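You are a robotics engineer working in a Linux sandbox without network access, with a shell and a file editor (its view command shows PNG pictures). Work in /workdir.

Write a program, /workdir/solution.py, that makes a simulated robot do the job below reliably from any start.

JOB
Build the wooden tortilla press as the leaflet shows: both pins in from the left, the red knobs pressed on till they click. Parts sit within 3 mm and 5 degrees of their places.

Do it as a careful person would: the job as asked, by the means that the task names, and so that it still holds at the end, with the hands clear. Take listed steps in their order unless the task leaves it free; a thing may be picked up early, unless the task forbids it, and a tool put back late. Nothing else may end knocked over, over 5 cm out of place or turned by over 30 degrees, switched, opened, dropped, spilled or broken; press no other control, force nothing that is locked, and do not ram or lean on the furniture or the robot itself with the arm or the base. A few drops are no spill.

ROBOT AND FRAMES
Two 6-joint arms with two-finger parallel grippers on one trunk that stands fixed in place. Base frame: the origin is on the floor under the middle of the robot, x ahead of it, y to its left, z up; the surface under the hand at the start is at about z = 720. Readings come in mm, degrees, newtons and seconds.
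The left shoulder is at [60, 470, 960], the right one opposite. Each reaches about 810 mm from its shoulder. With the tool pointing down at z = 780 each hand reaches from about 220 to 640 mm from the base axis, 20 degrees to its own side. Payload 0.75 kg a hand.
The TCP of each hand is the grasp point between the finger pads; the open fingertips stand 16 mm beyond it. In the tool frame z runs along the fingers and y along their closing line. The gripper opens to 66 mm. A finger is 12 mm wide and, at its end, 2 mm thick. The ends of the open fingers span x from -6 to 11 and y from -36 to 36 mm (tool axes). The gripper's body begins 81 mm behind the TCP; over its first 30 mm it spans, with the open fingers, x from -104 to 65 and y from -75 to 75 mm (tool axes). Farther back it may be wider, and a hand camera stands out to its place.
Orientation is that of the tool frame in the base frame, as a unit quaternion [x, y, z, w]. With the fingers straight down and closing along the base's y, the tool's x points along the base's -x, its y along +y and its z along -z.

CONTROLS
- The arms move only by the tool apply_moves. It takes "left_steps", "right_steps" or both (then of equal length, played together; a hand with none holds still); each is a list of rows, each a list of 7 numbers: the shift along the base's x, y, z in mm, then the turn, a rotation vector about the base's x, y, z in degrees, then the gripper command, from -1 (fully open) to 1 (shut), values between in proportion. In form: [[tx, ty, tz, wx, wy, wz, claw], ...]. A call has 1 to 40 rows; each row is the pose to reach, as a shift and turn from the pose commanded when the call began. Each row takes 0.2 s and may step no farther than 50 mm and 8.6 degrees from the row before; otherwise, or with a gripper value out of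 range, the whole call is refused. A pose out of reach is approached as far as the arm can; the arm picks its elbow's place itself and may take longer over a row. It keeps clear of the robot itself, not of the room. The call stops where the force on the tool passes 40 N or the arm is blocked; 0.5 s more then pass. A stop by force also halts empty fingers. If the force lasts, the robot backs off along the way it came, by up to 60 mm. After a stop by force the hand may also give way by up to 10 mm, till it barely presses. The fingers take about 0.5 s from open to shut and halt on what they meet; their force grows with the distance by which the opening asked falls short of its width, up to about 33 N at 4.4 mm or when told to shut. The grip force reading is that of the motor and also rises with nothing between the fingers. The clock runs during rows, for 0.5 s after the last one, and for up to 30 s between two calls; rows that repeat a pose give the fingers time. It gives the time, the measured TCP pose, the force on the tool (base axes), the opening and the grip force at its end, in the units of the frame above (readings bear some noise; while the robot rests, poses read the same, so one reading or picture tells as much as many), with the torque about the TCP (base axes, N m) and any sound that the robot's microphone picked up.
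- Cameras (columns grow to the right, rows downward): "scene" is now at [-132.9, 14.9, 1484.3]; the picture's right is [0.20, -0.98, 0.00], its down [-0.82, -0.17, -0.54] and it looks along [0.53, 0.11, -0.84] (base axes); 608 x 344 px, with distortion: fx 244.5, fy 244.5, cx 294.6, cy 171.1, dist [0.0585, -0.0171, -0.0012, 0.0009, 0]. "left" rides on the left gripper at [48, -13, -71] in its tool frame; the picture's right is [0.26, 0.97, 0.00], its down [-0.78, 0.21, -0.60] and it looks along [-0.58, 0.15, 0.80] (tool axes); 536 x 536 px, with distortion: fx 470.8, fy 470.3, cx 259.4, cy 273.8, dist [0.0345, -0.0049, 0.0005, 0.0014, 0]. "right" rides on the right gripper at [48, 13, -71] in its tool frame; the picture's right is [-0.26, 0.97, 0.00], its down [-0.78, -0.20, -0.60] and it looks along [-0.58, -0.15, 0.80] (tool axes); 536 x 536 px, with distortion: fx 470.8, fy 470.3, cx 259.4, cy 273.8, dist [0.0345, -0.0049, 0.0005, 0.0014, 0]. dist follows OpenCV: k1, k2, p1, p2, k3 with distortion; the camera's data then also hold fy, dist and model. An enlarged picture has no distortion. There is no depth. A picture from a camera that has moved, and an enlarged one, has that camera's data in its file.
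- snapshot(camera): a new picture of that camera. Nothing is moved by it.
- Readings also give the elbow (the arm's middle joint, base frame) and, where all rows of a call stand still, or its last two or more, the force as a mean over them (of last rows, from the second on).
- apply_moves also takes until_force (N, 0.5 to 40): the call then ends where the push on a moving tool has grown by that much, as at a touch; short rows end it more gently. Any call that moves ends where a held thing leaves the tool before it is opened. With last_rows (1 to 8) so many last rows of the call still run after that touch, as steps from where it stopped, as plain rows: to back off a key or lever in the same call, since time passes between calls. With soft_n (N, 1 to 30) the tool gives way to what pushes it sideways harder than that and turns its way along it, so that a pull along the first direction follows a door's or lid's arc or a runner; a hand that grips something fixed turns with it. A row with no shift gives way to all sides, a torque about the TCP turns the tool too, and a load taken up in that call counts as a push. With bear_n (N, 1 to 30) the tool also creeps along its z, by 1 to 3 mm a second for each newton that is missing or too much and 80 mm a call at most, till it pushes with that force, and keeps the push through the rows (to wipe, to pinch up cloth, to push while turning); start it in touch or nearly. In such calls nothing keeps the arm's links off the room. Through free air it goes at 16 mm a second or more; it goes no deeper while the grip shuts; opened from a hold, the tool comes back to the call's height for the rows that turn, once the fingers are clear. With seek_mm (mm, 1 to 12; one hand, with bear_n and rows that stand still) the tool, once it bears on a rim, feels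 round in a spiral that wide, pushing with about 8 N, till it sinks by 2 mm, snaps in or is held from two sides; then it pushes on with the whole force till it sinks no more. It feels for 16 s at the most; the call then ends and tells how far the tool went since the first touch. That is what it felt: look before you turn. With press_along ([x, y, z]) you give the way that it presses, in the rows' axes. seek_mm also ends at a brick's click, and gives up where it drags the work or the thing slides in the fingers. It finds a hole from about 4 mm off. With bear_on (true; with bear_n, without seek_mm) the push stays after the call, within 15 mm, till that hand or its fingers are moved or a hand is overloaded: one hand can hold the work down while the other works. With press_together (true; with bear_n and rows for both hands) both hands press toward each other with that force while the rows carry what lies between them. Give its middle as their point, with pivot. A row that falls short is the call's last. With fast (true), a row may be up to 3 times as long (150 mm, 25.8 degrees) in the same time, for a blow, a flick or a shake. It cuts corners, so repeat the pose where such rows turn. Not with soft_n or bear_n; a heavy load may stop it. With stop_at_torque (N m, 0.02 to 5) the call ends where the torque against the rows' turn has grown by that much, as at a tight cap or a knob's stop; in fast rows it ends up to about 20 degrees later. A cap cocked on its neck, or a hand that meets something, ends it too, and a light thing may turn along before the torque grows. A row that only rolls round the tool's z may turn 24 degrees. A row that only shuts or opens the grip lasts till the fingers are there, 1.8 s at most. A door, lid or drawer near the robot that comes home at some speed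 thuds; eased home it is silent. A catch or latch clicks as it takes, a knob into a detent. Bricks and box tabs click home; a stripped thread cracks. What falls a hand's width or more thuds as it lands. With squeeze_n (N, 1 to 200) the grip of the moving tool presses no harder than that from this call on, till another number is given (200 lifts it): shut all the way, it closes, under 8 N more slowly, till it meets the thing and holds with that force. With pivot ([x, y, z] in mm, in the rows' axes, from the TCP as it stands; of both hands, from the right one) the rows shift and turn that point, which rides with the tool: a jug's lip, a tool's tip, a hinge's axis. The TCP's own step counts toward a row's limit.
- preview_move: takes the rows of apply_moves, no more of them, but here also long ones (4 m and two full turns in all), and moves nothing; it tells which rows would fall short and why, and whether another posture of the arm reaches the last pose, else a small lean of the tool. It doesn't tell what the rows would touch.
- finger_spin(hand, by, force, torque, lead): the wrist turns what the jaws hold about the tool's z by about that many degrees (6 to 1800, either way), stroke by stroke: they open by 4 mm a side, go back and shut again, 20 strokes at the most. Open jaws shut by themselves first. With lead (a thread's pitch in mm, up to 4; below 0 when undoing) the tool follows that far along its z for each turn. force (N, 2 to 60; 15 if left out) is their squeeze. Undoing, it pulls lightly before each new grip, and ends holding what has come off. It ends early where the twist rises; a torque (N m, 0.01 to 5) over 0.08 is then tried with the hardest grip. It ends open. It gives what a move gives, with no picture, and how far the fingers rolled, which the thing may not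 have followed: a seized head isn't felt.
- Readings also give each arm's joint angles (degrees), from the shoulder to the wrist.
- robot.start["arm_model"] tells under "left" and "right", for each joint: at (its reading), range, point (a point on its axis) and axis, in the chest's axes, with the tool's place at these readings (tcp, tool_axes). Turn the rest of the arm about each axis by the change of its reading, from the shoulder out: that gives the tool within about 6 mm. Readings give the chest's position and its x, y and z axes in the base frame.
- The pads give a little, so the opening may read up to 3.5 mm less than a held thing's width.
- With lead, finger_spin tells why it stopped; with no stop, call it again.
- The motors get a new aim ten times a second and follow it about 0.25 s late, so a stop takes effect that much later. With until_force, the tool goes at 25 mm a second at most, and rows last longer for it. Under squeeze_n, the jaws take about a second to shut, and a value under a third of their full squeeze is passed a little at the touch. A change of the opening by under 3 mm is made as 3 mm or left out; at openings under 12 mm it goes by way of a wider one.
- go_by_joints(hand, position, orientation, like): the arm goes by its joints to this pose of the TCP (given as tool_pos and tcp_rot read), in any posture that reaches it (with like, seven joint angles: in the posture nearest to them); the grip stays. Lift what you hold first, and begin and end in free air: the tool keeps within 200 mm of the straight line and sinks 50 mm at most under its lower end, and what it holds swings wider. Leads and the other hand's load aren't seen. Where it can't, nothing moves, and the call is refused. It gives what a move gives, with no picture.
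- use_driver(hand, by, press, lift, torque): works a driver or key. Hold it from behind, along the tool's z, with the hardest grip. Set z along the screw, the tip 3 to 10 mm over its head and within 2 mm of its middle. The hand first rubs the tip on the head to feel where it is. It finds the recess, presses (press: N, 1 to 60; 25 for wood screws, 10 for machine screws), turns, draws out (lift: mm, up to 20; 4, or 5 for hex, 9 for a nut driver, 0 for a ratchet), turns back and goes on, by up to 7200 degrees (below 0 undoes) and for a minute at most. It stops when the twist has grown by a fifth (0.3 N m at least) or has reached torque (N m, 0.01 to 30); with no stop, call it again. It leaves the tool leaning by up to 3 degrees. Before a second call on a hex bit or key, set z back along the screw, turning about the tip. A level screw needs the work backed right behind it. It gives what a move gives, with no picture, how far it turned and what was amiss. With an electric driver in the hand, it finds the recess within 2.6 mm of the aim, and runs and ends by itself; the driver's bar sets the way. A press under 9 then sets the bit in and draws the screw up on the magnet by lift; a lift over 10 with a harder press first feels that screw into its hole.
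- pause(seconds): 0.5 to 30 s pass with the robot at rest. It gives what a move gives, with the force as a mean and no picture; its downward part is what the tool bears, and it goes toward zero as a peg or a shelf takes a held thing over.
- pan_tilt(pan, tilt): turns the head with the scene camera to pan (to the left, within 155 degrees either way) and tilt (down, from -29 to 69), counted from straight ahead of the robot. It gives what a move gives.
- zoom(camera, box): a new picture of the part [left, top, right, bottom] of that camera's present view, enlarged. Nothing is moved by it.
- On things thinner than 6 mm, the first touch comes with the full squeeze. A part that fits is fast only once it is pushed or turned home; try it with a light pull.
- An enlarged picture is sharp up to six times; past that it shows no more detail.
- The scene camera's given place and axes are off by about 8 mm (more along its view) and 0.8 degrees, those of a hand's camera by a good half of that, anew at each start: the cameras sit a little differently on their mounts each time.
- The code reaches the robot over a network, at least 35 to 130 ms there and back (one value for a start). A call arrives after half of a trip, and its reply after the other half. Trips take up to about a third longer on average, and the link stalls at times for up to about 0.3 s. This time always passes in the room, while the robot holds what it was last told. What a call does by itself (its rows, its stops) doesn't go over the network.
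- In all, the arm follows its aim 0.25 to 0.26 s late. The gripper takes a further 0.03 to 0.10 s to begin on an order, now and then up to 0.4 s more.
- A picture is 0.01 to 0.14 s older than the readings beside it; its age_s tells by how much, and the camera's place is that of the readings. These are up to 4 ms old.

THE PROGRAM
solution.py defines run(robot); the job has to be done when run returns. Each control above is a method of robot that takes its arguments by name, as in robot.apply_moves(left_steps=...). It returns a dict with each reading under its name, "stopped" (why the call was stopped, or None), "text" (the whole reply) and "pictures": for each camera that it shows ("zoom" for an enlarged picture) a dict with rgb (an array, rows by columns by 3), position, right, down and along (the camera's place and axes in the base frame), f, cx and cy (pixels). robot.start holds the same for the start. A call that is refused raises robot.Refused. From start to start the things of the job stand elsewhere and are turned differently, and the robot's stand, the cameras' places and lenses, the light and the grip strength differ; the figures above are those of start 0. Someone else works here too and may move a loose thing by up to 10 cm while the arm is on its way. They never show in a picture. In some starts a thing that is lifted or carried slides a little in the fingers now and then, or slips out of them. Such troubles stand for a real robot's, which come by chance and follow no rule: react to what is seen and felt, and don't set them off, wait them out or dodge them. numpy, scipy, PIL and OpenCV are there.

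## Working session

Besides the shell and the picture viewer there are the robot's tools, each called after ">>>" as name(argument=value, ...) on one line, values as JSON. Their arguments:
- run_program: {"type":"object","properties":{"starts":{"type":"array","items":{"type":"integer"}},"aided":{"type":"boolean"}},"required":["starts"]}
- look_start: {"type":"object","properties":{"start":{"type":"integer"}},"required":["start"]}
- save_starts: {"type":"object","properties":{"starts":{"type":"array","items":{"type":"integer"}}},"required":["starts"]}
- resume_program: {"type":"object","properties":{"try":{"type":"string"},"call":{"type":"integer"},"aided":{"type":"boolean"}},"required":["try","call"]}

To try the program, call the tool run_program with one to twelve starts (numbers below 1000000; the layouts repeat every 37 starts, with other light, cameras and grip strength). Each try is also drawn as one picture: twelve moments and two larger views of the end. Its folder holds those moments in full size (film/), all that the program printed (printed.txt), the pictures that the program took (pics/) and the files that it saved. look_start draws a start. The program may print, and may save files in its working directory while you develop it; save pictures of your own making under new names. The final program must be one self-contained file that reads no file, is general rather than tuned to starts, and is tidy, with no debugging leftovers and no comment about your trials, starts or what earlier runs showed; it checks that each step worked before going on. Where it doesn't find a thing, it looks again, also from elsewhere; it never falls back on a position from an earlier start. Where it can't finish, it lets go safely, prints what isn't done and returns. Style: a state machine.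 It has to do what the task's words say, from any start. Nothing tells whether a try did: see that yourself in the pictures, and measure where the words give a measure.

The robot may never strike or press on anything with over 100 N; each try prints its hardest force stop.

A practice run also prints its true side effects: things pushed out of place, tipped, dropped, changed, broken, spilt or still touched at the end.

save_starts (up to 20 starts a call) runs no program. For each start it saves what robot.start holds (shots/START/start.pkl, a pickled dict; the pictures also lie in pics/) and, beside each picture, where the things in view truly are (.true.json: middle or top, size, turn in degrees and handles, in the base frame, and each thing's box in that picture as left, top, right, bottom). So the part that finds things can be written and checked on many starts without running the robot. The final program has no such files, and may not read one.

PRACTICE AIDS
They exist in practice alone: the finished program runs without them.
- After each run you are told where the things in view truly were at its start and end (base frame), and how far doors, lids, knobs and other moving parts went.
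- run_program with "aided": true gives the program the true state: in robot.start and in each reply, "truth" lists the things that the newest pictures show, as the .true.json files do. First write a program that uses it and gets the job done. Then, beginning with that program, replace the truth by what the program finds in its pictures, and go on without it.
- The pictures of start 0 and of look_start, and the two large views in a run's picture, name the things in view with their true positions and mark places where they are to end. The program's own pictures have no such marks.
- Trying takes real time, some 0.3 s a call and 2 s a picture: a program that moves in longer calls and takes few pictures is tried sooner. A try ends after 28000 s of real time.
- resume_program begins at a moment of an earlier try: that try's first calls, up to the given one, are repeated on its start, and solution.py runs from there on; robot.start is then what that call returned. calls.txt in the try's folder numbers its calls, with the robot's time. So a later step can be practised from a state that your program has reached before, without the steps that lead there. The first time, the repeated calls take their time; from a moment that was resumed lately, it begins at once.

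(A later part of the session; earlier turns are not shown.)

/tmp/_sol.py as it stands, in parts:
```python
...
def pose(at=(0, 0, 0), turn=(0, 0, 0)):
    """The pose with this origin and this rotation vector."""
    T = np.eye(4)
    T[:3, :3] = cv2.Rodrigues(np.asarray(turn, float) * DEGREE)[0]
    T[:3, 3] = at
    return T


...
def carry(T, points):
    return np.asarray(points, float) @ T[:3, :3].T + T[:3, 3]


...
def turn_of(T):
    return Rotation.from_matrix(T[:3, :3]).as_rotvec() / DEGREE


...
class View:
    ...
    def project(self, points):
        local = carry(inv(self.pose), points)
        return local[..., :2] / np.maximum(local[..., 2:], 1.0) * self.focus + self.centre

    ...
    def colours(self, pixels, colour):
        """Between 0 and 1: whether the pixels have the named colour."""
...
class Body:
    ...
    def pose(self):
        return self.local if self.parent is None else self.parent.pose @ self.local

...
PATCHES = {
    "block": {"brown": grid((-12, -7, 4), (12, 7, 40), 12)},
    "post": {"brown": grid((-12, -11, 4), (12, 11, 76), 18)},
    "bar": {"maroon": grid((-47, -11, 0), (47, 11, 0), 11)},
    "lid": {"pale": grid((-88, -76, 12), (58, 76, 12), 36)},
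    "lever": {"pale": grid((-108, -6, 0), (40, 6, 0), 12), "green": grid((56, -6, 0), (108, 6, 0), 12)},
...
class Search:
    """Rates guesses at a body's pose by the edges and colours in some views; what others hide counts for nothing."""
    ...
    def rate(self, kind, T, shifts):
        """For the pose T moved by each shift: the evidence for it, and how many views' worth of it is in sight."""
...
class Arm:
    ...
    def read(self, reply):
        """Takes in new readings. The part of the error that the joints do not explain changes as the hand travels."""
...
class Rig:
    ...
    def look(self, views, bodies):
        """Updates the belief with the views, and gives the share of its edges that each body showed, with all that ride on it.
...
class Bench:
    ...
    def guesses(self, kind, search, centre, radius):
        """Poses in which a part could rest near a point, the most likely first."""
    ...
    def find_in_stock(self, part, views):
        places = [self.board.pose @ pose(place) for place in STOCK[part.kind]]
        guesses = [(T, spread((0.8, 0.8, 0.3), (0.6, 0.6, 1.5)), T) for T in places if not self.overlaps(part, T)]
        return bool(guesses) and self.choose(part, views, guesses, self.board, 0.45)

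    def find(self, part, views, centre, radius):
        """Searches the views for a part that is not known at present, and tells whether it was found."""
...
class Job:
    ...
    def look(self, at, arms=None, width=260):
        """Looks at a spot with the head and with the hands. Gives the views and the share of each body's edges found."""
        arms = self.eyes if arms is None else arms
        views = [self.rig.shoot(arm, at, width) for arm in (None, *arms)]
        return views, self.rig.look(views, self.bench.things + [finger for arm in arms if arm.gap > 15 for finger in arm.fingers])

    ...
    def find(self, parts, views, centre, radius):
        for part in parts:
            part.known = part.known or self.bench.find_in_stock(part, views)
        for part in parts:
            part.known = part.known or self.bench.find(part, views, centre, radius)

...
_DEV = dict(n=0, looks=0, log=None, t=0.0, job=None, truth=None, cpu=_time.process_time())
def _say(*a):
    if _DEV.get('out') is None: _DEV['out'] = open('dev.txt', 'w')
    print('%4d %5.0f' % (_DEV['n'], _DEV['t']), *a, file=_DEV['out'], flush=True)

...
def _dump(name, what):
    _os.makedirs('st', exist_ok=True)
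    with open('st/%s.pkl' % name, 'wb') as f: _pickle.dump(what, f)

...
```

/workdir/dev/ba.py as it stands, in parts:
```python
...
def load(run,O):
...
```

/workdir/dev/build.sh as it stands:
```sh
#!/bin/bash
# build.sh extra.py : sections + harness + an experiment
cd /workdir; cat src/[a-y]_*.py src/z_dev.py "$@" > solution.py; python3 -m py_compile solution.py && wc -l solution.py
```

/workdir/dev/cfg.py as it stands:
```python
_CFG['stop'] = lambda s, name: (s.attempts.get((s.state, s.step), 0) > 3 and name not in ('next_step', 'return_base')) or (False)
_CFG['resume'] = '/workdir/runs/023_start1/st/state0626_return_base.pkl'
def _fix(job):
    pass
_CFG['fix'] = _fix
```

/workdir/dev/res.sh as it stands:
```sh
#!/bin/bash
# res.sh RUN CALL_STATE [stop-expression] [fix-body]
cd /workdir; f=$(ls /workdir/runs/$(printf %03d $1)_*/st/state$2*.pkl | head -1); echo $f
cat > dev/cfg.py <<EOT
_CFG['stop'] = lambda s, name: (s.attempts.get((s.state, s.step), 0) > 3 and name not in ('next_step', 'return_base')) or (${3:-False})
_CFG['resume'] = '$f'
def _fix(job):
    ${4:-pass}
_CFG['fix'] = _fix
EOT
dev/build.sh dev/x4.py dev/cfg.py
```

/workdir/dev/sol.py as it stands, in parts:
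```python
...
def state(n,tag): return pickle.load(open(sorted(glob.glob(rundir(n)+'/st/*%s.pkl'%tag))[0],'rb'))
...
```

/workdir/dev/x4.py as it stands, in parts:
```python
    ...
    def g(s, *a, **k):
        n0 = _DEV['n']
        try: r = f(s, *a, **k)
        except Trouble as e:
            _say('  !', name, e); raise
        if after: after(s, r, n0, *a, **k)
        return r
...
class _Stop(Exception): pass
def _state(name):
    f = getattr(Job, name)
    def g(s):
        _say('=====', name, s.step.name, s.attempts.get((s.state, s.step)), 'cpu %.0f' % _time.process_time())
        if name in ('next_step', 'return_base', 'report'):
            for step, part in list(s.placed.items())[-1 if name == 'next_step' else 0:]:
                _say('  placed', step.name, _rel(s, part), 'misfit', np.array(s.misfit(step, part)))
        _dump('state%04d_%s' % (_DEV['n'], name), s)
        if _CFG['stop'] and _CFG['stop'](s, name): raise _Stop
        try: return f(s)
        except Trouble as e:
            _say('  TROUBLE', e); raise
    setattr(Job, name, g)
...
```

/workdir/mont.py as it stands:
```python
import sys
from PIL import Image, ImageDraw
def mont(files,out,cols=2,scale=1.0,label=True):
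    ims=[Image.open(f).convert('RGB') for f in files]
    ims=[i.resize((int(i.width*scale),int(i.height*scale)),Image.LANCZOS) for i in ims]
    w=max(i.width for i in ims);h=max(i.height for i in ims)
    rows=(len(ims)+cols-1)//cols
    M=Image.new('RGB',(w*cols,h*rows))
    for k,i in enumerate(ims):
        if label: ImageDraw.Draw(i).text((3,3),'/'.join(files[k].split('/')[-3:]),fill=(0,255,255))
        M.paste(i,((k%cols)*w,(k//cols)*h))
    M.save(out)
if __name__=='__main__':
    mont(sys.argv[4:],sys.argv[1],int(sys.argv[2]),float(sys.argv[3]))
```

View /workdir/runs/025_start1/film.png

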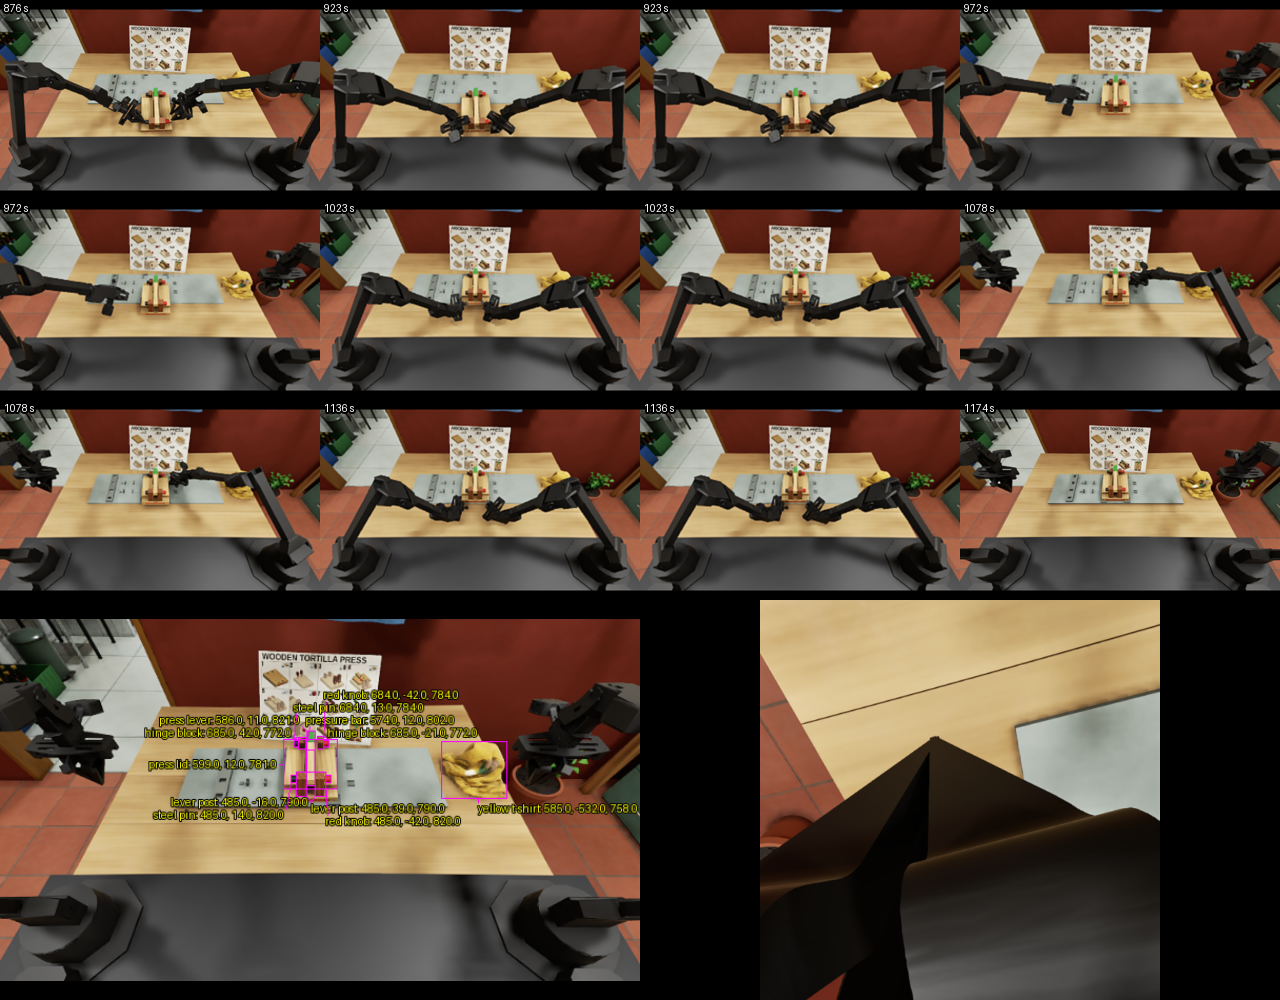

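```bash
cd /workdir; python3 - <<'E'
import json
d=json.load(open('shots/1/pics/000_scene.true.json'))
print(json.dumps(d)[:2500])
E
ls start0 start0/pics; cat start0/pics/000_scene.json | head -c 1500
```

```text
{"time_s": 0.0, "things": [{"name": "hinge block", "centre": [732.0, 252.0, 749.0], "size": [22.0, 32.0, 58.0], "yaw": -5.0, "tilt": 0, "foot_top_z": [720.0, 778.0], "box": [211, 111, 219, 125]}, {"name": "hinge block", "centre": [619.0, 305.0, 758.0], "size": [22.0, 32.0, 58.0], "yaw": -90.0, "tilt": 0, "foot_top_z": [729.0, 787.0], "box": [188, 129, 200, 145]}, {"name": "lever post", "centre": [551.0, 305.0, 776.0], "size": [30.0, 32.0, 94.0], "yaw": -90.0, "tilt": 0, "foot_top_z": [729.0, 823.0], "box": [180, 136, 196, 160]}, {"name": "lever post", "centre": [492.0, 264.0, 776.0], "size": [30.0, 32.0, 94.0], "yaw": 70.0, "tilt": 0, "foot_top_z": [729.0, 823.0], "box": [190, 149, 209, 173]}, {"name": "press lid", "centre": [586.0, -320.0, 753.0], "size": [170.0, 195.0, 48.0], "yaw": -90.0, "tilt": 0, "foot_top_z": [729.0, 777.0], "box": [342, 114, 401, 162]}, {"name": "pressure bar", "centre": [614.0, 436.0, 736.0], "size": [32.0, 104.0, 14.0], "yaw": -104.0, "tilt": 0, "foot_top_z": [729.0, 743.0], "box": [147, 137, 167, 159]}, {"name": "press lever", "centre": [586.0, -185.0, 741.0], "size": [24.0, 230.0, 24.0], "yaw": -90.0, "tilt": 0, "foot_top_z": [729.0, 753.0], "box": [324, 118, 341, 167]}, {"name": "steel pin", "centre": [625.0, 194.0, 745.0], "size": [22.0, 22.0, 112.0], "yaw": -2.0, "tilt": 90, "foot_top_z": [734.0, 756.0], "box": [211, 136, 242, 142]}, {"name": "steel pin", "centre": [545.0, 194.0, 745.0], "size": [22.0, 22.0, 112.0], "yaw": -2.0, "tilt": 90, "foot_top_z": [734.0, 756.0], "box": [209, 153, 241, 159]}, {"name": "red knob", "centre":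 [625.0, -125.0, 743.0], "size": [22.0, 22.0, 19.0], "yaw": -94.0, "tilt": 89, "foot_top_z": [732.0, 754.0], "box": [311, 131, 317, 137]}, {"name": "red knob", "centre": [545.0, -125.0, 743.0], "size": [22.0, 22.0, 19.0], "yaw": -93.0, "tilt": 89, "foot_top_z": [732.0, 754.0], "box": [314, 146, 320, 153]}, {"name": "press base", "centre": [585.0, 10.0, 743.0], "size": [170.0, 240.0, 28.0], "yaw": -90.0, "tilt": 0, "foot_top_z": [729.0, 757.0], "box": [253, 117, 305, 173]}, {"name": "tortilla press board", "centre": [585.0, 10.0, 733.0], "size": [860.0, 270.0, 26.0], "yaw": -90.0, "tilt": 0, "foot_top_z": [720.0, 746.0], "box": [147, 115, 407, 186]}]}
start0:
pics

start0/pics:
000_left.json
000_left.png
000_right.json
000_right.png
000_scene.json
000_scene.png
{"position": [-132.9, 14.9, 1484.3], "right": [0.1967, -0.9805, 0.0], "down": [-0.823, -0.1651, -0.5435], "along": [0.5329, 0.1069, -0.8394], "f": 244.5, "cx": 294.6, "cy": 171.1, "fy": 244.5, "dist": [0.0585, -0.0171, -0.0012, 0.0009, 0], "model": "radial", "age_s": 0.022}
```

```bash
cd /workdir/dev; python3 - <<'E'
s=open('x4.py').read()
s=s.replace("""        _dump('state%04d_%s'""","""        if name in ('next_step', 'return_base', 'report') and _DEV['truth']: _truth(s, name != 'next_step')
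        _dump('state%04d_%s'""")
s=s.replace("def _state(name):","""_NAMES = dict(block='hinge block', post='lever post', lid='press lid', bar='pressure bar', lever='press lever', pin='steel pin', knob='red knob', base='press base')
def _truth(s, every):
    things = _DEV['truth']['things'] if isinstance(_DEV['truth'], dict) else _DEV['truth']
    out = []
    for part in [s.base, *list(s.placed.values())[0 if every else -2:]]:
        same = [np.array(t.get('centre', (0, 0, 0))) - part.middle for t in things if t['name'] == _NAMES[part.kind]]
        if same and min(map(length, same)) < 25: out.append('%s %s' % (part.kind, min(same, key=length)))
    _say('  truth-belief', *out)
def _state(name):""")
open('x4.py','w').write(s)
E
cat > fresh.sh <<'E'
#!/bin/bash
cd /workdir; echo "_CFG['stop'] = lambda s, name: s.attempts.get((s.state, s.step), 0) > 4 and name not in ('next_step','return_base')" > dev/cfg.py; dev/build.sh dev/x4.py dev/cfg.py
E
chmod +x fresh.sh; ./fresh.sh; grep -n "def middle" -A3 ../src/c_vision.py
```

```text
2455 solution.py
150:    def middle(self):
151-        return carry(self.pose, SHAPES[self.kind].middle)
152-
153-    @property
```

>>> run_program(starts=[2,3], aided=true)

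```text
start 2: the program ran to its end; ended at 292 s after 178 calls; force stops 0; side effects: none; picture: runs/026_start2/film.png
truly, at the start (base frame, mm): hinge block middle [649.0, 407.0, 749.0], turned -74.0 degrees; hinge block middle [569.0, 255.0, 758.0], turned -90.0 degrees; lever post middle [501.0, 255.0, 776.0], turned -90.0 degrees; lever post middle [435.0, 255.0, 776.0], turned -90.0 degrees; press lid middle [535.0, -370.0, 753.0], turned -90.0 degrees; pressure bar middle [459.0, 342.0, 736.0], turned 126.0 degrees; press lever middle [536.0, -235.0, 741.0], turned -90.0 degrees; steel pin middle [575.0, 144.0, 745.0], turned -2.0 degrees; steel pin middle [495.0, 144.0, 745.0], turned -2.0 degrees; red knob middle [575.0, -176.0, 743.0], turned -94.0 degrees; red knob middle [495.0, -176.0, 743.0], turned -93.0 degrees; press base middle [535.0, -40.0, 743.0], turned -90.0 degrees; tortilla press board middle [535.0, -40.0, 733.0], turned -90.0 degrees
truly, at the end (base frame, mm): hinge block middle [649.0, 407.0, 749.0], turned -74.0 degrees; hinge block middle [465.0, -71.0, 787.0], turned -91.0 degrees; lever post middle [501.0, 255.0, 776.0], turned -90.0 degrees; lever post middle [435.0, 255.0, 776.0], turned -90.0 degrees; press lid middle [535.0, -370.0, 753.0], turned -90.0 degrees; pressure bar middle [355.0, 169.0, 727.0], turned -30.0 degrees; press lever middle [536.0, -235.0, 741.0], turned -90.0 degrees; steel pin middle [575.0, 144.0, 745.0], turned 0.0 degrees; steel pin middle [495.0, 144.0, 745.0], turned 0.0 degrees; red knob middle [575.0, -176.0, 743.0], turned -90.0 degrees; red knob middle [495.0, -176.0, 743.0], turned -90.0 degrees; press base middle [369.0, -39.0, 747.0], turned -90.0 degrees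; tortilla press board middle [535.0, -40.0, 733.0], turned -90.0 degrees; yellow t-shirt middle [535.0, -582.0, 758.0], its own corners (two of the hem, then the upper outer ends) [[537.0, -655.0, 721.0], [527.0, -594.0, 721.0], [621.0, -527.0, 721.0], [455.0, -636.0, 721.0]], the middle of its top edge [537.0, -502.0, 732.0], 18% lying open

start 3: the program ran to its end; ended at 799 s after 613 calls; force stops 0; side effects: none; picture: runs/026_start3/film.png
truly, at the start (base frame, mm): hinge block middle [668.0, 347.0, 758.0], turned -157.0 degrees; hinge block middle [569.0, 305.0, 758.0], turned -90.0 degrees; lever post middle [501.0, 305.0, 776.0], turned -90.0 degrees; lever post middle [435.0, 305.0, 776.0], turned -90.0 degrees; press lid middle [535.0, -320.0, 753.0], turned -90.0 degrees; pressure bar middle [532.0, 444.0, 735.0], turned -42.0 degrees; press lever middle [536.0, -185.0, 741.0], turned -90.0 degrees; steel pin middle [575.0, 194.0, 745.0], turned -2.0 degrees; steel pin middle [495.0, 194.0, 745.0], turned -2.0 degrees; red knob middle [575.0, -126.0, 743.0], turned -91.0 degrees; red knob middle [495.0, -125.0, 743.0], turned -90.0 degrees; press base middle [535.0, 10.0, 743.0], turned -90.0 degrees
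truly, at the end (base frame, mm): hinge block middle [467.0, -24.0, 787.0], turned 90.0 degrees; hinge block middle [467.0, 39.0, 787.0], turned -90.0 degrees; lever post middle [266.0, 35.0, 783.0], turned -90.0 degrees; lever post middle [266.0, -20.0, 783.0], turned -90.0 degrees; press lid middle [381.0, 8.0, 787.0], turned -90.0 degrees; pressure bar middle [353.0, 8.0, 805.0], turned -89.0 degrees; press lever middle [363.0, 9.0, 825.0], turned -90.0 degrees; steel pin middle [465.0, 10.0, 799.0], turned -180.0 degrees; steel pin middle [494.0, 194.0, 745.0], turned 0.0 degrees; red knob middle [575.0, -125.0, 743.0], turned -90.0 degrees; red knob middle [465.0, -45.0, 799.0], turned 0.0 degrees; tortilla press board middle [535.0, 10.0, 733.0], turned -90.0 degrees; press base middle [371.0, 8.0, 747.0], turned -90.0 degrees; tortilla press leaflet middle [810.0, 68.0, 853.0], turned -93.0 degrees; yellow t-shirt middle [535.0, -532.0, 758.0], its own corners (two of the hem, then the upper outer ends) [[537.0, -605.0, 721.0], [527.0, -544.0, 721.0], [621.0, -477.0, 721.0], [455.0, -586.0, 721.0]], the middle of its top edge [537.0, -452.0, 732.0], 18% lying open
mate (lever): the right arm cannot reach along its line
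mate (lever): a pose is out of the right arm's reach
pick (lever pin): no grasp suits the pin
pick (lever pin): no grasp suits the pin
pick (lever pin): no grasp suits the pin
pick (lever pin): no grasp suits the pin
```

```bash
cd /workdir; ls runs | tail -3; cat > dev/show.sh <<'E'
#!/bin/bash
# show.sh RUN[_startN] from to : condensed log
r=$1; [[ $r == *_* ]] && d=$(printf %03d ${r%_*})_start${r#*_} || d=$(printf %03d $r)_*
awk -v a=${2:-0} -v b=${3:-99999} '$1>=a && $1<=b' /workdir/runs/$d/dev.txt | grep -v "${4:- look 0\| look 1\|   base \[}" | sed 's/  */ /g; s/\[ /[/g' | cut -c1-${5:-190}
E
sed -i "s|^def rundir(n).*|def rundir(n): return glob.glob('/workdir/runs/%03d_%s'%(int(str(n).split('_')[0]),'start'+str(n).split('_')[1] if '_' in str(n) else '*'))[0]|" dev/sol.py
sed -i 's|^cd /workdir; f=.*|cd /workdir; r=$1; [[ $r == *_* ]] \&\& d=$(printf %03d ${r%_*})_start${r#*_} \|\| d=$(printf %03d $r)_*; f=$(ls /workdir/runs/$d/st/state$2*.pkl \| head -1); echo $f|' dev/res.sh
dev/show.sh 26_2 0 200 " look 0\| look 1\|   base \[\|settle\|travel\|grip" 170 | tail -60; tail -12 runs/026_start2/dev.txt | cut -c1-200
```

```text
025_start1
026_start2
026_start3
 74 130 press 1 calls l miss [0.8 -0.9 -0.3] F [-16.4 18.2 7.2]
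 75 132 press 1 calls l miss [-0. -0.6 0.2] F [-17. 15.9 5.4]
 77 132 watch True nose [-0.5 0.5 7.6] ang 1.0 sd [0.2 0.3 0.2 0.3 0.3 0.3] F [-17. 15.9 5.4] gap 31.1
 78 134 press 1 calls l miss [0.3 -0.4 0.3] F [-13.4 12.4 5.4]
 79 135 press 1 calls l miss [0.4 -0.3 -0.3] F [-19.2 19.5 7.8]
 81 135 watch True nose [-0.1 0.3 0.6] ang 0.9 sd [0.3 0.3 0.2 0.3 0.3 0.3] F [-19.2 19.5 7.8] gap 31.1
 85 139 released [99.9 -31.7 0.3] [0.1 -0.3 -0.7]
 85 139 ===== next_step right hinge block 2 cpu 26
 85 139 placed right hinge block [99.9 -31.7 0.3] [0.1 -0.3 -0.7] misfit [0.3 0.1 0.8]
 85 139 truth-belief base [-4.4 3.8 0.5] block [-4.1 4.7 0.5]
 85 139 ===== pick left hinge block 1 cpu 26
 85 139 plan block [483.4 351.3 733.6] left cost 2.1+1.9 z [-0.05, -0.05, -1.0] open 40 tip [0. -1.5 28. ]
 94 168 ===== mate left hinge block 1 cpu 37
 96 168 watch True nose [-14.3 345.9 19.7] ang 104.6 sd [0.8 0.3 1. 0.5 0.5 0.3] F [-3.2 0. -11.1] gap 31.0
 96 168 ===== set_aside left hinge block 1 cpu 38
 101 182 watch True nose [-108.8 180.3 26.9] ang 92.3 sd [0.5 0.3 0.6 0.4 0.4 0.3] F [-1.5 2.2 -9.2] gap 31.0
 104 184 watch True nose [-113.2 182.1 -6.2] ang 92.4 sd [0.4 0.2 0.5 0.4 0.4 0.3] F [2.9 -3.2 5. ] gap 31.0
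 105 186 press 1 calls l miss [1.2 -1.2 1.2] F [-8.7 11. 6.2]
 109 190 released [-23. 202.3 -34.5] [86.6 -19.2 -28. ]
 109 190 ===== next_step left hinge block 1 cpu 42
 109 190 placed right hinge block [100.1 -31.4 0.2] [0.2 -0.2 -0.8] misfit [0.2 0.2 0.9]
 109 190 truth-belief base [-4.8 3. 0.9] block [-4.5 3.8 0.6]
 109 190 ===== pick left hinge block 2 cpu 42
 109 190 plan block [348.3 147.7 723. ] left cost 2.4+1.9 z [0.02, 0.01, -1.0] open 40 tip [0. -1.5 28. ]
 118 210 ===== mate left hinge block 2 cpu 52
 120 210 watch True nose [-111.3 182.7 17.5] ang 92.7 sd [0.4 0.3 0.6 0.5 0.5 0.4] F [-1. 0.4 -9.8] gap 31.0
 120 210 ===== set_aside left hinge block 2 cpu 52
 125 217 watch True nose [-109.4 181.8 24. ] ang 91.5 sd [0.3 0.2 0.5 0.4 0.4 0.3] F [-2. 3.8 -10. ] gap 31.0
 128 219 watch True nose [-112.3 181.2 -5.5] ang 92.0 sd [0.4 0.2 0.5 0.4 0.4 0.3] F [3.2 -4.3 4.5] gap 31.0
 129 222 press 1 calls l miss [0.3 0.4 -0.3] F [-2.8 5. 5.5]
 133 225 released [-22.8 200.1 -34.6] [86.8 -17.6 -26.3]
 133 225 ===== next_step left hinge block 2 cpu 56
 133 225 placed right hinge block [100.2 -31.3 0.2] [0.3 -0.4 -0.7] misfit [0.2 0.4 0.9]
 133 225 truth-belief base [-4.7 3. 1. ] block [-4.5 3.7 0.6]
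 133 225 ===== pick left hinge block 3 cpu 56
 133 225 plan block [349. 145.2 723.1] left cost 2.3+1.9 z [0.02, 0.01, -1.0] open 40 tip [0. -1.5 28. ]
 142 246 ===== mate left hinge block 3 cpu 66
 144 246 watch True nose [-110.9 181.5 20.1] ang 92.7 sd [0.4 0.3 0.7 0.5 0.5 0.4] F [0.2 -0.1 -10.3] gap 31.0
 144 246 ===== set_aside left hinge block 3 cpu 67
 147 250 watch True nose [-108.5 180.9 24.1] ang 91.9 sd [0.3 0.2 0.5 0.4 0.4 0.3] F [1.4 -3.4 -10.2] gap 31.0
 151 253 watch True nose [-113.5 181.3 -6. ] ang 92.4 sd [0.4 0.2 0.5 0.4 0.4 0.3] F [-7.1 8.5 3.5] gap 31.0
 152 256 press 1 calls l miss [0.3 -0.7 -0.1] F [1.5 -1.7 5.2]
 156 259 released [-22.3 200.8 -34.5] [86.9 -17.8 -28.8]
 156 259 ===== next_step left hinge block 3 cpu 71
 156 259 placed right hinge block [100.2 -31.3 0.2] [0.4 -0.5 -0.7] misfit [0.2 0.5 0.9]
 156 259 truth-belief base [-4.8 2.9 1. ] block [-4.5 3.6 0.5]
 156 259 ===== pick left hinge block 4 cpu 71
 156 259 plan block [349.2 146.3 723.4] left cost 2.2+1.9 z [-0.0, 0.02, -1.0] open 40 tip [0. -1.5 28. ]
 164 279 ===== mate left hinge block 4 cpu 81
 166 279 watch True nose [-109.4 180.8 19.1] ang 93.1 sd [0.4 0.3 0.6 0.5 0.5 0.3] F [0.5 -1.6 -10.1] gap 31.0
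 166 279 ===== set_aside left hinge block 4 cpu 81
 169 283 watch True nose [-110. 181.7 23.3] ang 91.9 sd [0.3 0.2 0.5 0.4 0.4 0.3] F [11.3 -13.4 -7.4] gap 31.0
 172 285 watch True nose [-112.8 181.3 -5.5] ang 92.3 sd [0.4 0.2 0.5 0.4 0.4 0.2] F [-9.3 12.2 6.8] gap 31.0
 174 289 press 2 calls l miss [-0.1 -0.8 -0.5] F [3.6 -3.6 4.9]
 178 292 released [-22.9 201.3 -34.5] [86.6 -18.9 -27.6]
 178 292 ===== next_step left hinge block 4 cpu 85
 178 292 placed right hinge block [100.2 -31.2 0.2] [0.4 -0.6 -0.7] misfit [0.2 0.5 1. ]
 178 292 truth-belief base [-4.8 3.1 1. ] block [-4.5 3.9 0.5]
 178 292 ===== pick left hinge block 5 cpu 85
 178 292 stopped by request
 172   285   base [-167.2    0.8   32.4] [ 0.1 -6.5 -0.3] ends [[-283.2, 1.5, -9.1], [-44.8, 0.2, 18.3]]
 172   285   watch True nose [-112.8  181.3   -5.5] ang 92.3 sd [0.4 0.2 0.5 0.4 0.4 0.2] F [-9.3 12.2  6.8] gap 31.0
 174   289   press 2 calls l miss [-0.1 -0.8 -0.5] F [ 3.6 -3.6  4.9]
 175   290   grip l 46 -> 45.9
 178   292 look 0178_035 board 0.92 base 0.98 post 1.00 block 0.96 block 0.67 finger 0.77 finger 0.98 | l 0.5/0.2 r 0.1/0.0 cpu 0.3
 178   292   base [-167.2    0.7   32.5] [ 0.1 -6.5 -0.3] ends [[-283.2, 1.4, -9.0], [-44.8, 0.1, 18.3]]
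 178   292   released [-22.9 201.3 -34.5] [ 86.6 -18.9 -27.6]
 178   292 ===== next_step left hinge block 4 cpu 85
 178   292   placed right hinge block [100.2 -31.2   0.2] [ 0.4 -0.6 -0.7] misfit [0.2 0.5 1. ]
 178   292   truth-belief base [-4.8  3.1  1. ] block [-4.5  3.9  0.5]
 178   292 ===== pick left hinge block 5 cpu 85
 178   292 stopped by request
```

```bash
cd /workdir; dev/show.sh 26_2 0 40 "xxx" 170 | head -30; ls runs/026_start2/ov | head -8; ls runs/026_start2/st | head -12; sed -n 140,344p src/c_vision.py; cat src/d_search.py
```

```text
 0 0 ===== survey right hinge block 1 cpu 0
 6 6 look 0006_001 board 0.96 base 1.00 | l 0.0/0.0 r 0.0/0.0 cpu 0.5
 8 11 travel l [406.2 203.9 957.2] miss 2.9 0.5 q [33. 13. 90. 9. 72. 1.]
 9 14 travel r [405.8 -259.7 957.1] miss 2.8 0.6 q [19. 5. 104. 26. 65. 9.]
 11 14 look 0011_002 board 0.95 base 0.98 finger 0.79 finger 0.98 finger 0.98 finger 0.94 | l 4.7/2.7 r 2.8/0.8 cpu 1.8
 12 20 travel r [327.7 -471. 974.9] miss 1.5 0.1 q [-0. -16. 120. -0. 75. 0.]
 13 22 travel l [449.1 371.9 994.1] miss 3.2 0.3 q [9. 12. 85. 9. 89. -19.]
 15 22 look 0015_003 board 0.89 base 1.00 finger 0.98 finger 0.94 | l 2.6/0.2 r 1.8/0.2 cpu 0.3
 16 33 travel l [394. 314.5 973.3] miss 1.9 0.2 q [30. -0. 105. -9. 72. 4.]
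 18 33 look 0018_004 board 0.87 base 1.00 post 0.89 post 0.97 block 0.95 block 0.52 pin 0.80 finger 0.96 finger 0.93 | l 1.2/0.3 r 0.3/0.1 cpu 0.5
 19 38 travel l [514.6 481.7 956.2] miss 1.0 0.3 q [-10. 32. 64. 19. 102. -67.]
 21 38 look 0021_005 board 0.88 base 0.96 lid 0.84 lever 0.74 knob 0.67 post 0.93 post 0.94 block 0.88 block 0.53 pin 0.95 pin 0.86 finger 0.97 finger 0.96 | l 0.4/0.4 r 
 21 38 ===== draw_base right hinge block 1 cpu 15
 22 43 travel l [327.9 469.1 975.9] miss 2.2 0.6 q [0. -15. 120. -0. 77. 2.]
 23 48 travel r [425.5 -71. 788.6] miss 3.5 0.2 q [48. 48. 64. -0. 67. -41.]
 27 53 settle r 4 calls miss [0.4 0.4 0.6] ang 0.3 F [13.4 14.1 -2.9]
 29 53 look 0029_006 board 0.91 base 0.98 lid 0.92 lever 0.91 knob 0.81 pin 0.86 pin 0.78 finger 0.69 finger 0.78 | l 0.9/0.0 r 2.3/0.3 cpu 0.4
 29 53 base [0.1 -0.2 28.1] [-0. -0. 0.] ends [[-119.9, -0.2, 0.0], [120.1, -0.2, 0.2]]
 32 58 settle r 3 calls miss [0.2 0.3 0.2] ang 0.3 F [3.9 4.9 -0.2]
 34 58 look 0034_007 board 0.91 base 0.97 lid 0.99 lever 0.92 knob 0.86 pin 0.83 pin 0.79 finger 0.79 finger 0.72 | l 0.3/0.0 r 0.5/0.1 cpu 0.4
 34 58 base [0.1 -0.2 28.1] [-0. -0. 0.] ends [[-119.9, -0.2, 0.0], [120.1, -0.2, 0.2]]
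 37 62 settle r 3 calls miss [0.2 0.8 1.1] ang 0.4 F [0.2 -0.4 -6.5]
 38 64 press 1 calls r miss [0.1 0.4 2.4] F [-14.6 -16.6 3.9]
 39 65 grip r 0 -> 12.4
0006_001.jpg
0011_002.jpg
0015_003.jpg
0018_004.jpg
0021_005.jpg
0029_006.jpg
0034_007.jpg
0048_008.jpg
look0006_001.pkl
look0011_002.pkl
look0015_003.pkl
look0018_004.pkl
look0021_005.pkl
look0029_006.pkl
look0034_007.pkl
look0048_008.pkl
look0052_009.pkl
look0063_010.pkl
look0067_011.pkl
look0071_012.pkl
        """The twist that each of the filter's errors gives this frame."""
        G = np.zeros((6, size)) if self.parent is None else self.parent.motion(size)
        if self.slot is not None:
            G[:, self.slot] = twist_map(self.pose)
        return G

    def nudge(self, by):
        self.local = self.local @ pose(by[:3], by[3:])

    @property
    def middle(self):
        return carry(self.pose, SHAPES[self.kind].middle)

    @property
    def root(self):
        return self if self.parent is None else self.parent.root

    def rides_on(self, other):
        return self is other or (self.parent is not None and self.parent.rides_on(other))


class Linkage(Body):
    """The tool's pose by an arm's joints, whose errors are the joints' offsets, their sag and the shoulder's place."""

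    errors = 12
    SPREAD = np.array([1.5, 1.5, 1.5, 1.8, 1.8, 1.8, 0.8, 0.8, 0.8, 2, 2, 2])

    def __init__(self, side):
        super().__init__()
        self.side, self.local, self.q, self.cached = side, np.zeros(12), np.zeros(6), (None, None)

    def solve(self, q):
        """The true tool pose at these readings, and its twist for each error."""
        frames, axes, tool = links(self.side, q)
        loads = np.cross(tool[:3, 3] - frames[:, :3, 3], -Z)
        bends = np.zeros((6, 9))
        bends[:, :6] = np.eye(6)
        bends[[1, 2, 4], [6, 7, 8]] = np.sum(loads * axes, axis=1)[[1, 2, 4]] / (500, 300, 150)
        frames, axes, tool = links(self.side, q + bends @ self.local[:9])
        twists = np.vstack([np.cross(frames[:, :3, 3], axes).T, axes.T]) * DEGREE
        return shifted(tool, self.local[9:]), np.hstack([twists @ bends, np.eye(6, 3)])

    def solved(self):
        key = self.q.tobytes() + self.local.tobytes()
        if key != self.cached[0]:
            self.cached = (key, self.solve(self.q))
        return self.cached[1]

    @property
    def pose(self):
        return self.solved()[0]

    def motion(self, size):
        G = np.zeros((6, size))
        G[:, self.slot] = self.solved()[1]
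        return G

    def nudge(self, by):
        self.local = self.local + by


class Belief:
    """A Kalman filter over the errors of all bodies, updated with the edges found in pictures."""

    def __init__(self):
        self.bodies, self.cov = [], np.zeros((0, 0))

    def add(self, body, deviations=None):
        self.bodies.append(body)
        if deviations is not None:
            body.slot = slice(len(self.cov), len(self.cov) + body.errors)
            self.cov = np.pad(self.cov, (0, body.errors))
            self.loosen(body, deviations)
        return body

    def loosen(self, body, deviations, frame=None):
        """Adds to the doubt about a body, in its own axes or in those of a frame."""
        root = np.diag(deviations) if frame is None else np.linalg.solve(twist_map(body.pose), twist_map(frame) * deviations)
        self.cov[body.slot, body.slot] += root @ root.T

    def fade(self, body, share, deviations):
        """Keeps only a share of what is known about an error that wanders about zero."""
        body.local = blend(np.eye(4), body.local, share)
        self.cov[body.slot] *= share
        self.cov[:, body.slot] *= share
        self.loosen(body, deviations * np.sqrt(1 - share**2))

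    def put(self, body, parent, T, deviations, frame=None):
        """Starts afresh with a body, at the pose T and riding on the parent."""
        body.parent, body.local, body.known = parent, inv(parent.pose) @ T, True
        self.cov[body.slot], self.cov[:, body.slot] = 0, 0
        self.loosen(body, deviations, frame)

    def save(self):
        return [(body.parent, body.local, body.known) for body in self.bodies], self.cov.copy()

    def restore(self, saved):
        for body, state in zip(self.bodies, saved[0]):
            body.parent, body.local, body.known = state
        self.cov = saved[1].copy()

    def doubt(self, body, other, point):
        """Covariance of the shift (mm) of a point of a body, and of its turn (degrees), against another body."""
        G = np.linalg.solve(twist_map(pose(point)), body.motion(len(self.cov)) - other.motion(len(self.cov)))
        return G @ self.cov @ G.T

    def solids(self, without=()):
        return [body for body in self.bodies if body.kind and body.known and body not in without]

    def hidden(self, view, points):
        """Which points other bodies hide in a view. The robot's parts are modelled roughly and get a margin."""
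        hidden = np.zeros(len(points), bool)
        for body in self.solids():
            back = inv(body.pose)
            margin = {"finger": 1.0, "knuckle": 1.5, "left": 3.0, "right": 3.0, "forearm": 5.0}.get(body.kind, 0.0)
            eye = carry(back, view.pose[:3, 3])
            if not margin or SHAPES[body.kind].gap(eye[None]) > margin:
                hidden |= SHAPES[body.kind].hides(eye, carry(back, points), margin)
        return hidden

    def visible(self, view, bodies):
        """For each body the indices of the edge samples that the view should show."""
        facing = {}
        for body in bodies:
            if body.kind == "finger" and body.parent is not view.camera.parent:
                continue
            points, chosen = SHAPES[body.kind].contour(carry(inv(body.pose), view.pose[:3, 3]))
            points = carry(body.pose, points)
            chosen = np.flatnonzero(chosen & view.inside(view.project(points)) & (carry(inv(view.pose), points)[:, 2] > 30))
            facing[body] = (chosen, points[chosen])
        if not facing:
            return {}
        hidden = self.hidden(view, np.vstack([points for _, points in facing.values()]))
        hidden = dict(zip(facing, np.split(hidden, np.cumsum([len(chosen) for chosen, _ in facing.values()])[:-1])))
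        shown = {body: chosen if body.kind == "finger" else chosen[~hidden[body]] for body, (chosen, _) in facing.items()}
        return {body: chosen for body, chosen in shown.items() if len(chosen) >= 6}

    @staticmethod
    def samples(view, body, chosen):
        shape, T = SHAPES[body.kind], body.pose
        points = carry(T, shape.contour(carry(inv(T), view.pose[:3, 3]))[0][chosen])
        return points, view.project(points), view.normals(points, shape.tangents[chosen] @ T[:3, :3].T)

    def rough_alignment(self, view, shown):
        """A coarse match of the whole picture; what rides in a hand or is much in doubt is matched by itself."""
        groups, motions = {}, {}
        for body in shown:
            leader = body
            while leader.parent is not None and (leader.slot is None or np.diag(self.cov)[leader.slot].max() < 2):
                leader = leader.parent
            if body.kind != "finger":
                groups.setdefault(leader, []).append(body)
        for group in groups.values():
            points, _, normals = map(np.vstack, zip(*(self.samples(view, body, shown[body]) for body in group)))
            doubt = self.doubt(max(group, key=lambda body: len(shown[body])), view.camera, points.mean(axis=0))
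            motions.update(dict.fromkeys(group, view.align(points, normals, doubt + np.diag(spread(0.6, 0.2) ** 2))))
        return motions

    def evidence(self, view, body, chosen, reach, motion=None):
        """The information that a view holds on a body's twist against the camera, and the share of edges found."""
        points, pixels, normals = self.samples(view, body, chosen)
        shape, middle = SHAPES[body.kind], points.mean(axis=0)
        start = pixels if motion is None else view.project(carry(motion, points))
        offsets, trust = view.edges(start, normals, shape.ridges[chosen], reach)
        scale = view.scale(middle)
        noise = np.hypot(0.6, 0.15 * scale)
        weights = trust / (1 + (offsets / max(reach / 3, noise)) ** 2) ** 2 * min(1.0, shape.step * scale / 4) / noise**2
        slopes = view.slopes(points, normals)
        information = slopes.T @ (slopes * weights[:, None])
        pull = slopes.T @ (weights * (offsets + np.sum((start - pixels) * normals, axis=1)))
        # However many samples there are, the model and the lens allow only so much precision.
        floor = twist_map(pose(middle)) * spread(0.12, 0.12 / DEGREE / max(length(points - middle).mean(), 5))
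        temper = np.linalg.inv(np.eye(6) + information @ floor @ floor.T)
        return temper @ information, temper @ pull, np.mean(trust * (np.abs(offsets) < 1.2 * noise + 0.4))

    def fit(self, views, bodies, rough=True):
        """Fits all errors to the views. Gives, for each view and body, the count of samples and the share found."""
        size = len(self.cov)
        prior, moved = np.linalg.inv(self.cov), np.zeros(size)
        motions, shown, found = {view: {} for view in views}, {}, {}
        for turn, reach in enumerate((4, 5, 4, 3, 2.5, 2, 2)):
            information, pull, found = prior.copy(), -prior @ moved, {}
            for view in views:
                view.pose = view.camera.pose
                if turn in (0, 1, 4):
                    shown[view] = self.visible(view, bodies)
                if turn == 0 and rough:
                    motions[view] = self.rough_alignment(view, shown[view])
                for body, chosen in shown[view].items():
                    local, drive, share = self.evidence(view, body, chosen, reach, motions[view].get(body) if turn == 0 else None)
                    G = body.motion(size) - view.camera.motion(size)
                    information += G.T @ local @ G
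                    pull += G.T @ drive
                    found[view, body] = (len(chosen), share)
            step = np.linalg.solve(information, pull)
            moved += step
            for body in self.bodies:
                if body.slot is not None:
                    body.nudge(step[body.slot])
        cov = np.linalg.inv(information)
        self.cov = (cov + cov.T) / 2
        for view in views:
            view.pose = view.camera.pose
        return found


# ------------------------------------------------------------------------------------------------ searching for a thing

def grid(low, high, step):
    lines = [np.linspace(a, b, int(round((b - a) / step)) + 1) for a, b in zip(low, high)]
    return np.stack(np.meshgrid(*lines, indexing="ij"), axis=-1).reshape(-1, len(low))


PATCHES = {
    "block": {"brown": grid((-12, -7, 4), (12, 7, 40), 12)},
    "post": {"brown": grid((-12, -11, 4), (12, 11, 76), 18)},
    "bar": {"maroon": grid((-47, -11, 0), (47, 11, 0), 11)},
    "lid": {"pale": grid((-88, -76, 12), (58, 76, 12), 36)},
    "lever": {"pale": grid((-108, -6, 0), (40, 6, 0), 12), "green": grid((56, -6, 0), (108, 6, 0), 12)},
    "base": {"pale": grid((-110, -75, -4), (110, 75, -4), 40), "red": grid((-120, -52, -13.6), (-120, 52, -13.6), 13)},
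    "pin": {"black": grid((-5, 3, -5), (5, 11, 5), 5)},
    "knob": {"red": grid((-5, -15, -5), (5, -4, 5), 5)},
    "finger": {"black": grid((-1, 3, -20), (7, 3, 10), 5)}}


class Search:
    """Rates guesses at a body's pose by the edges and colours in some views; what others hide counts for nothing."""

    CELL = 4

    def __init__(self, belief, views, without, coarse):
        self.views, self.coarse = views, coarse
        self.depths = {view: self.depth_map(belief, view, without) for view in views}

    def depth_map(self, belief, view, without):
        columns, rows = (np.arange(self.CELL / 2, size + self.CELL, self.CELL) for size in view.size)
        pixels = np.stack(np.meshgrid(columns, rows), axis=-1)
        rays = unit(np.c_[(pixels.reshape(-1, 2) - view.centre) / view.focus, np.ones(len(rows) * len(columns))])
        depth = np.full(len(rays), np.inf)
        for body in belief.solids(without):
            if body.kind != "board":
                camera = inv(body.pose) @ view.pose
                depth = np.minimum(depth, SHAPES[body.kind].cast(camera[:3, 3], rays @ camera[:3, :3].T))
        return cv2.erode(depth.reshape(len(rows), len(columns)).astype(np.float32), np.ones((2, 2)))

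    def shows(self, view, points):
        pixels = view.project(points)
        column, row = np.moveaxis((pixels.clip(0, view.size - 1) / self.CELL).astype(int), -1, 0)
        return pixels, view.inside(pixels) & (length(points - view.pose[:3, 3]) < self.depths[view][row, column] + 8)

    def tinted(self, kind, points):
        """Which points could lie inside a thing of this kind, by their colour in the views that show them."""
        support, doubt = np.zeros(len(points)), np.zeros(len(points))
        for view in self.views:
            pixels, shown = self.shows(view, points)
            match = np.max([view.colours(pixels + aside, colour) for colour in PATCHES[kind] for aside in grid((-4, -4), (4, 4), 4)], axis=0)
            support, doubt = support + shown * match, doubt + shown * (1 - match)
        return (support > 0.5) & (doubt < 0.5 * support)

    def rate(self, kind, T, shifts):
        """For the pose T moved by each shift: the evidence for it, and how many views' worth of it is in sight."""
        shape, merit, seen = SHAPES[kind], np.zeros(len(shifts)), np.zeros(len(shifts))
        cells = np.floor((shifts - shifts.min(axis=0)) / 60)
        for cell in np.unique(cells, axis=0):
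            group = np.flatnonzero((cells == cell).all(axis=1))
            middle = shifts[group].mean(axis=0)
            here, aside = shifted(T, middle), (shifts[group] - middle)[:, None]
            for view in self.views:
                eye = carry(inv(here), view.pose[:3, 3])
                points, chosen = shape.contour(eye)
                chosen = np.flatnonzero(chosen)
                chosen = chosen[::max(1, len(chosen) // 90)]
                chosen = chosen[~shape.hides(eye, points[chosen])]
                points = carry(here, points[chosen])
                normals = view.normals(points, shape.tangents[chosen] @ here[:3, :3].T)
                pixels, shown = self.shows(view, points + aside)
                outline = view.outlines(pixels, normals, 1.5 / (self.coarse * view.scale(points.mean(axis=0))))
                merit[group] += np.mean(shown * (outline - 0.25), axis=1)
                seen[group] += shown.mean(axis=1)
                for colour, patch in PATCHES[kind].items():
                    pixels, shown = self.shows(view, carry(here, patch) + aside)
                    merit[group] += np.mean(shown * (view.colours(pixels, colour) - 0.7), axis=1) / len(PATCHES[kind])
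        return merit, seen
```

```bash
cd /workdir; python3 mont.py m.png 1 1 runs/026_start2/ov/0015_003.jpg runs/026_start2/ov/0021_005.jpg
```

```text
(no output)
```

View /workdir/m.png

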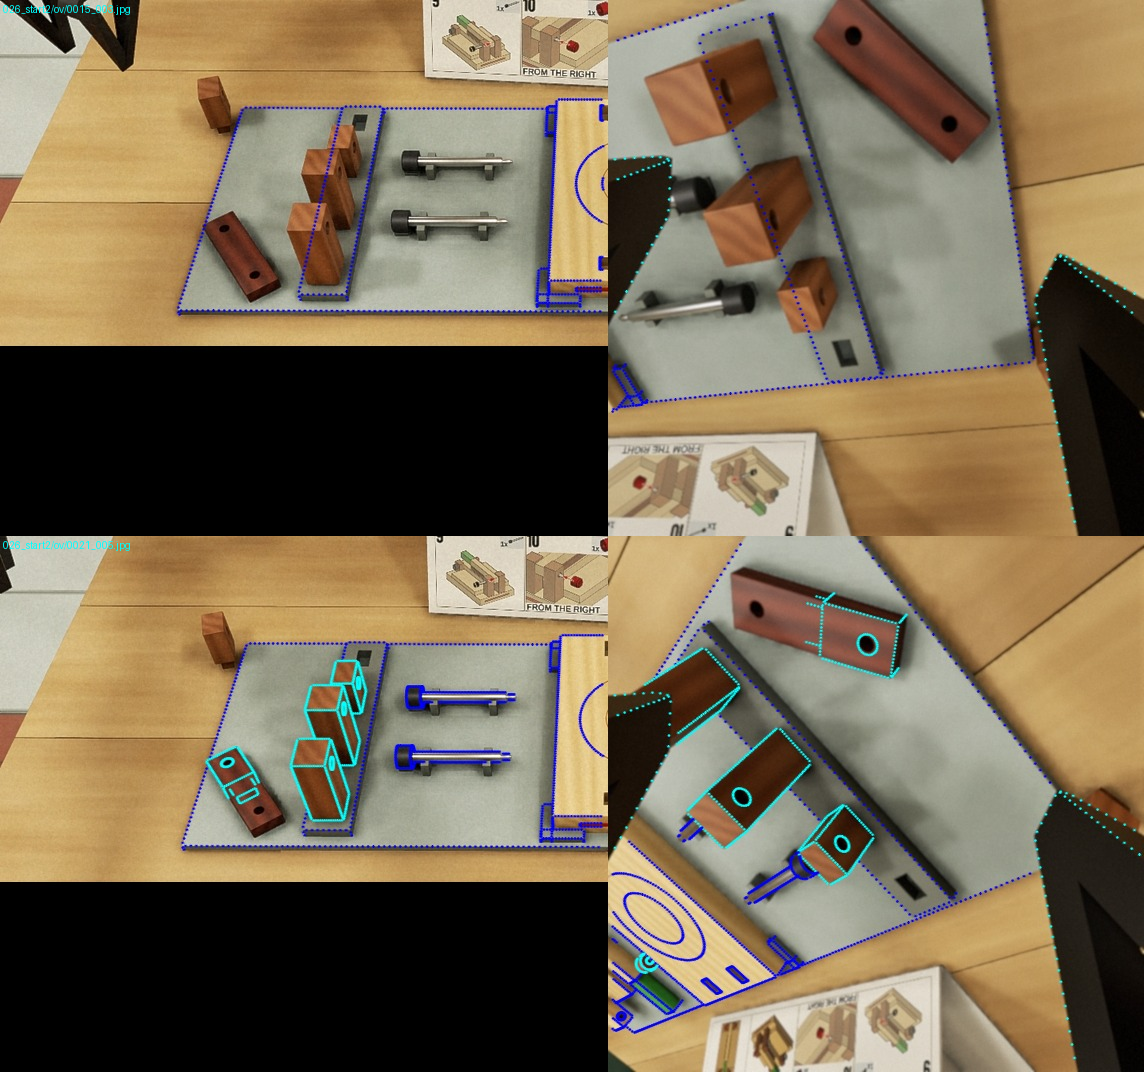

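```bash
cd /workdir/dev; cat > t_bar.py <<'E'
from sol import *
job,views,bodies,a,k,truth=state('26_2','look0015_003')
rig,bench=job.rig,job.bench
rig.look(views,bodies)
centre=carry(bench.board.pose,(20,340,20))
for p in bench.parts: p.known=p.known or bench.find_in_stock(p,views)
print([(p.kind,p.known) for p in bench.parts])
bar=[p for p in bench.parts if p.kind=='bar'][0]
T=pose((459+4.5,342-3.5,736),(0,0,36))
S=Search(bench.belief,views,(),3.9)
for v in views:
    px=v.project(carry(T,PATCHES['bar']['maroon']))
    print(v.colours(px,'maroon').mean(),v.colours(px,'brown').mean())
    hsv=cv2.cvtColor(v.rgb.astype(np.float32)/255,cv2.COLOR_RGB2HSV)
    print(np.percentile(hsv[px[:,1].astype(int),px[:,0].astype(int)],(10,50,90),axis=0))
G=bench.guesses('bar',S,centre,185)
print(len(G));[print(g[:3,3],turn_of(g),S.rate('bar',g,np.zeros((1,3)))) for g in G[:6]]
print(bench.find(bar,views,centre,185),bar.pose[:3,3],turn_of(bar.pose))
E
python3 t_bar.py
```

```text
[('lid', True), ('lever', True), ('knob', True), ('knob', True), ('bar', False), ('post', True), ('post', True), ('block', True), ('block', False), ('pin', True), ('pin', False)]
0.45174712 0.966259
[[11.05  0.61  0.22]
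 [13.1   0.68  0.37]
 [14.26  0.9   0.43]]
0.45779875 0.96666664
[[11.98  0.52  0.33]
 [12.93  0.6   0.4 ]
 [14.12  0.65  0.49]]
0
False [540.33 -43.88 728.23] [-0.03  0.   -0.32]
```

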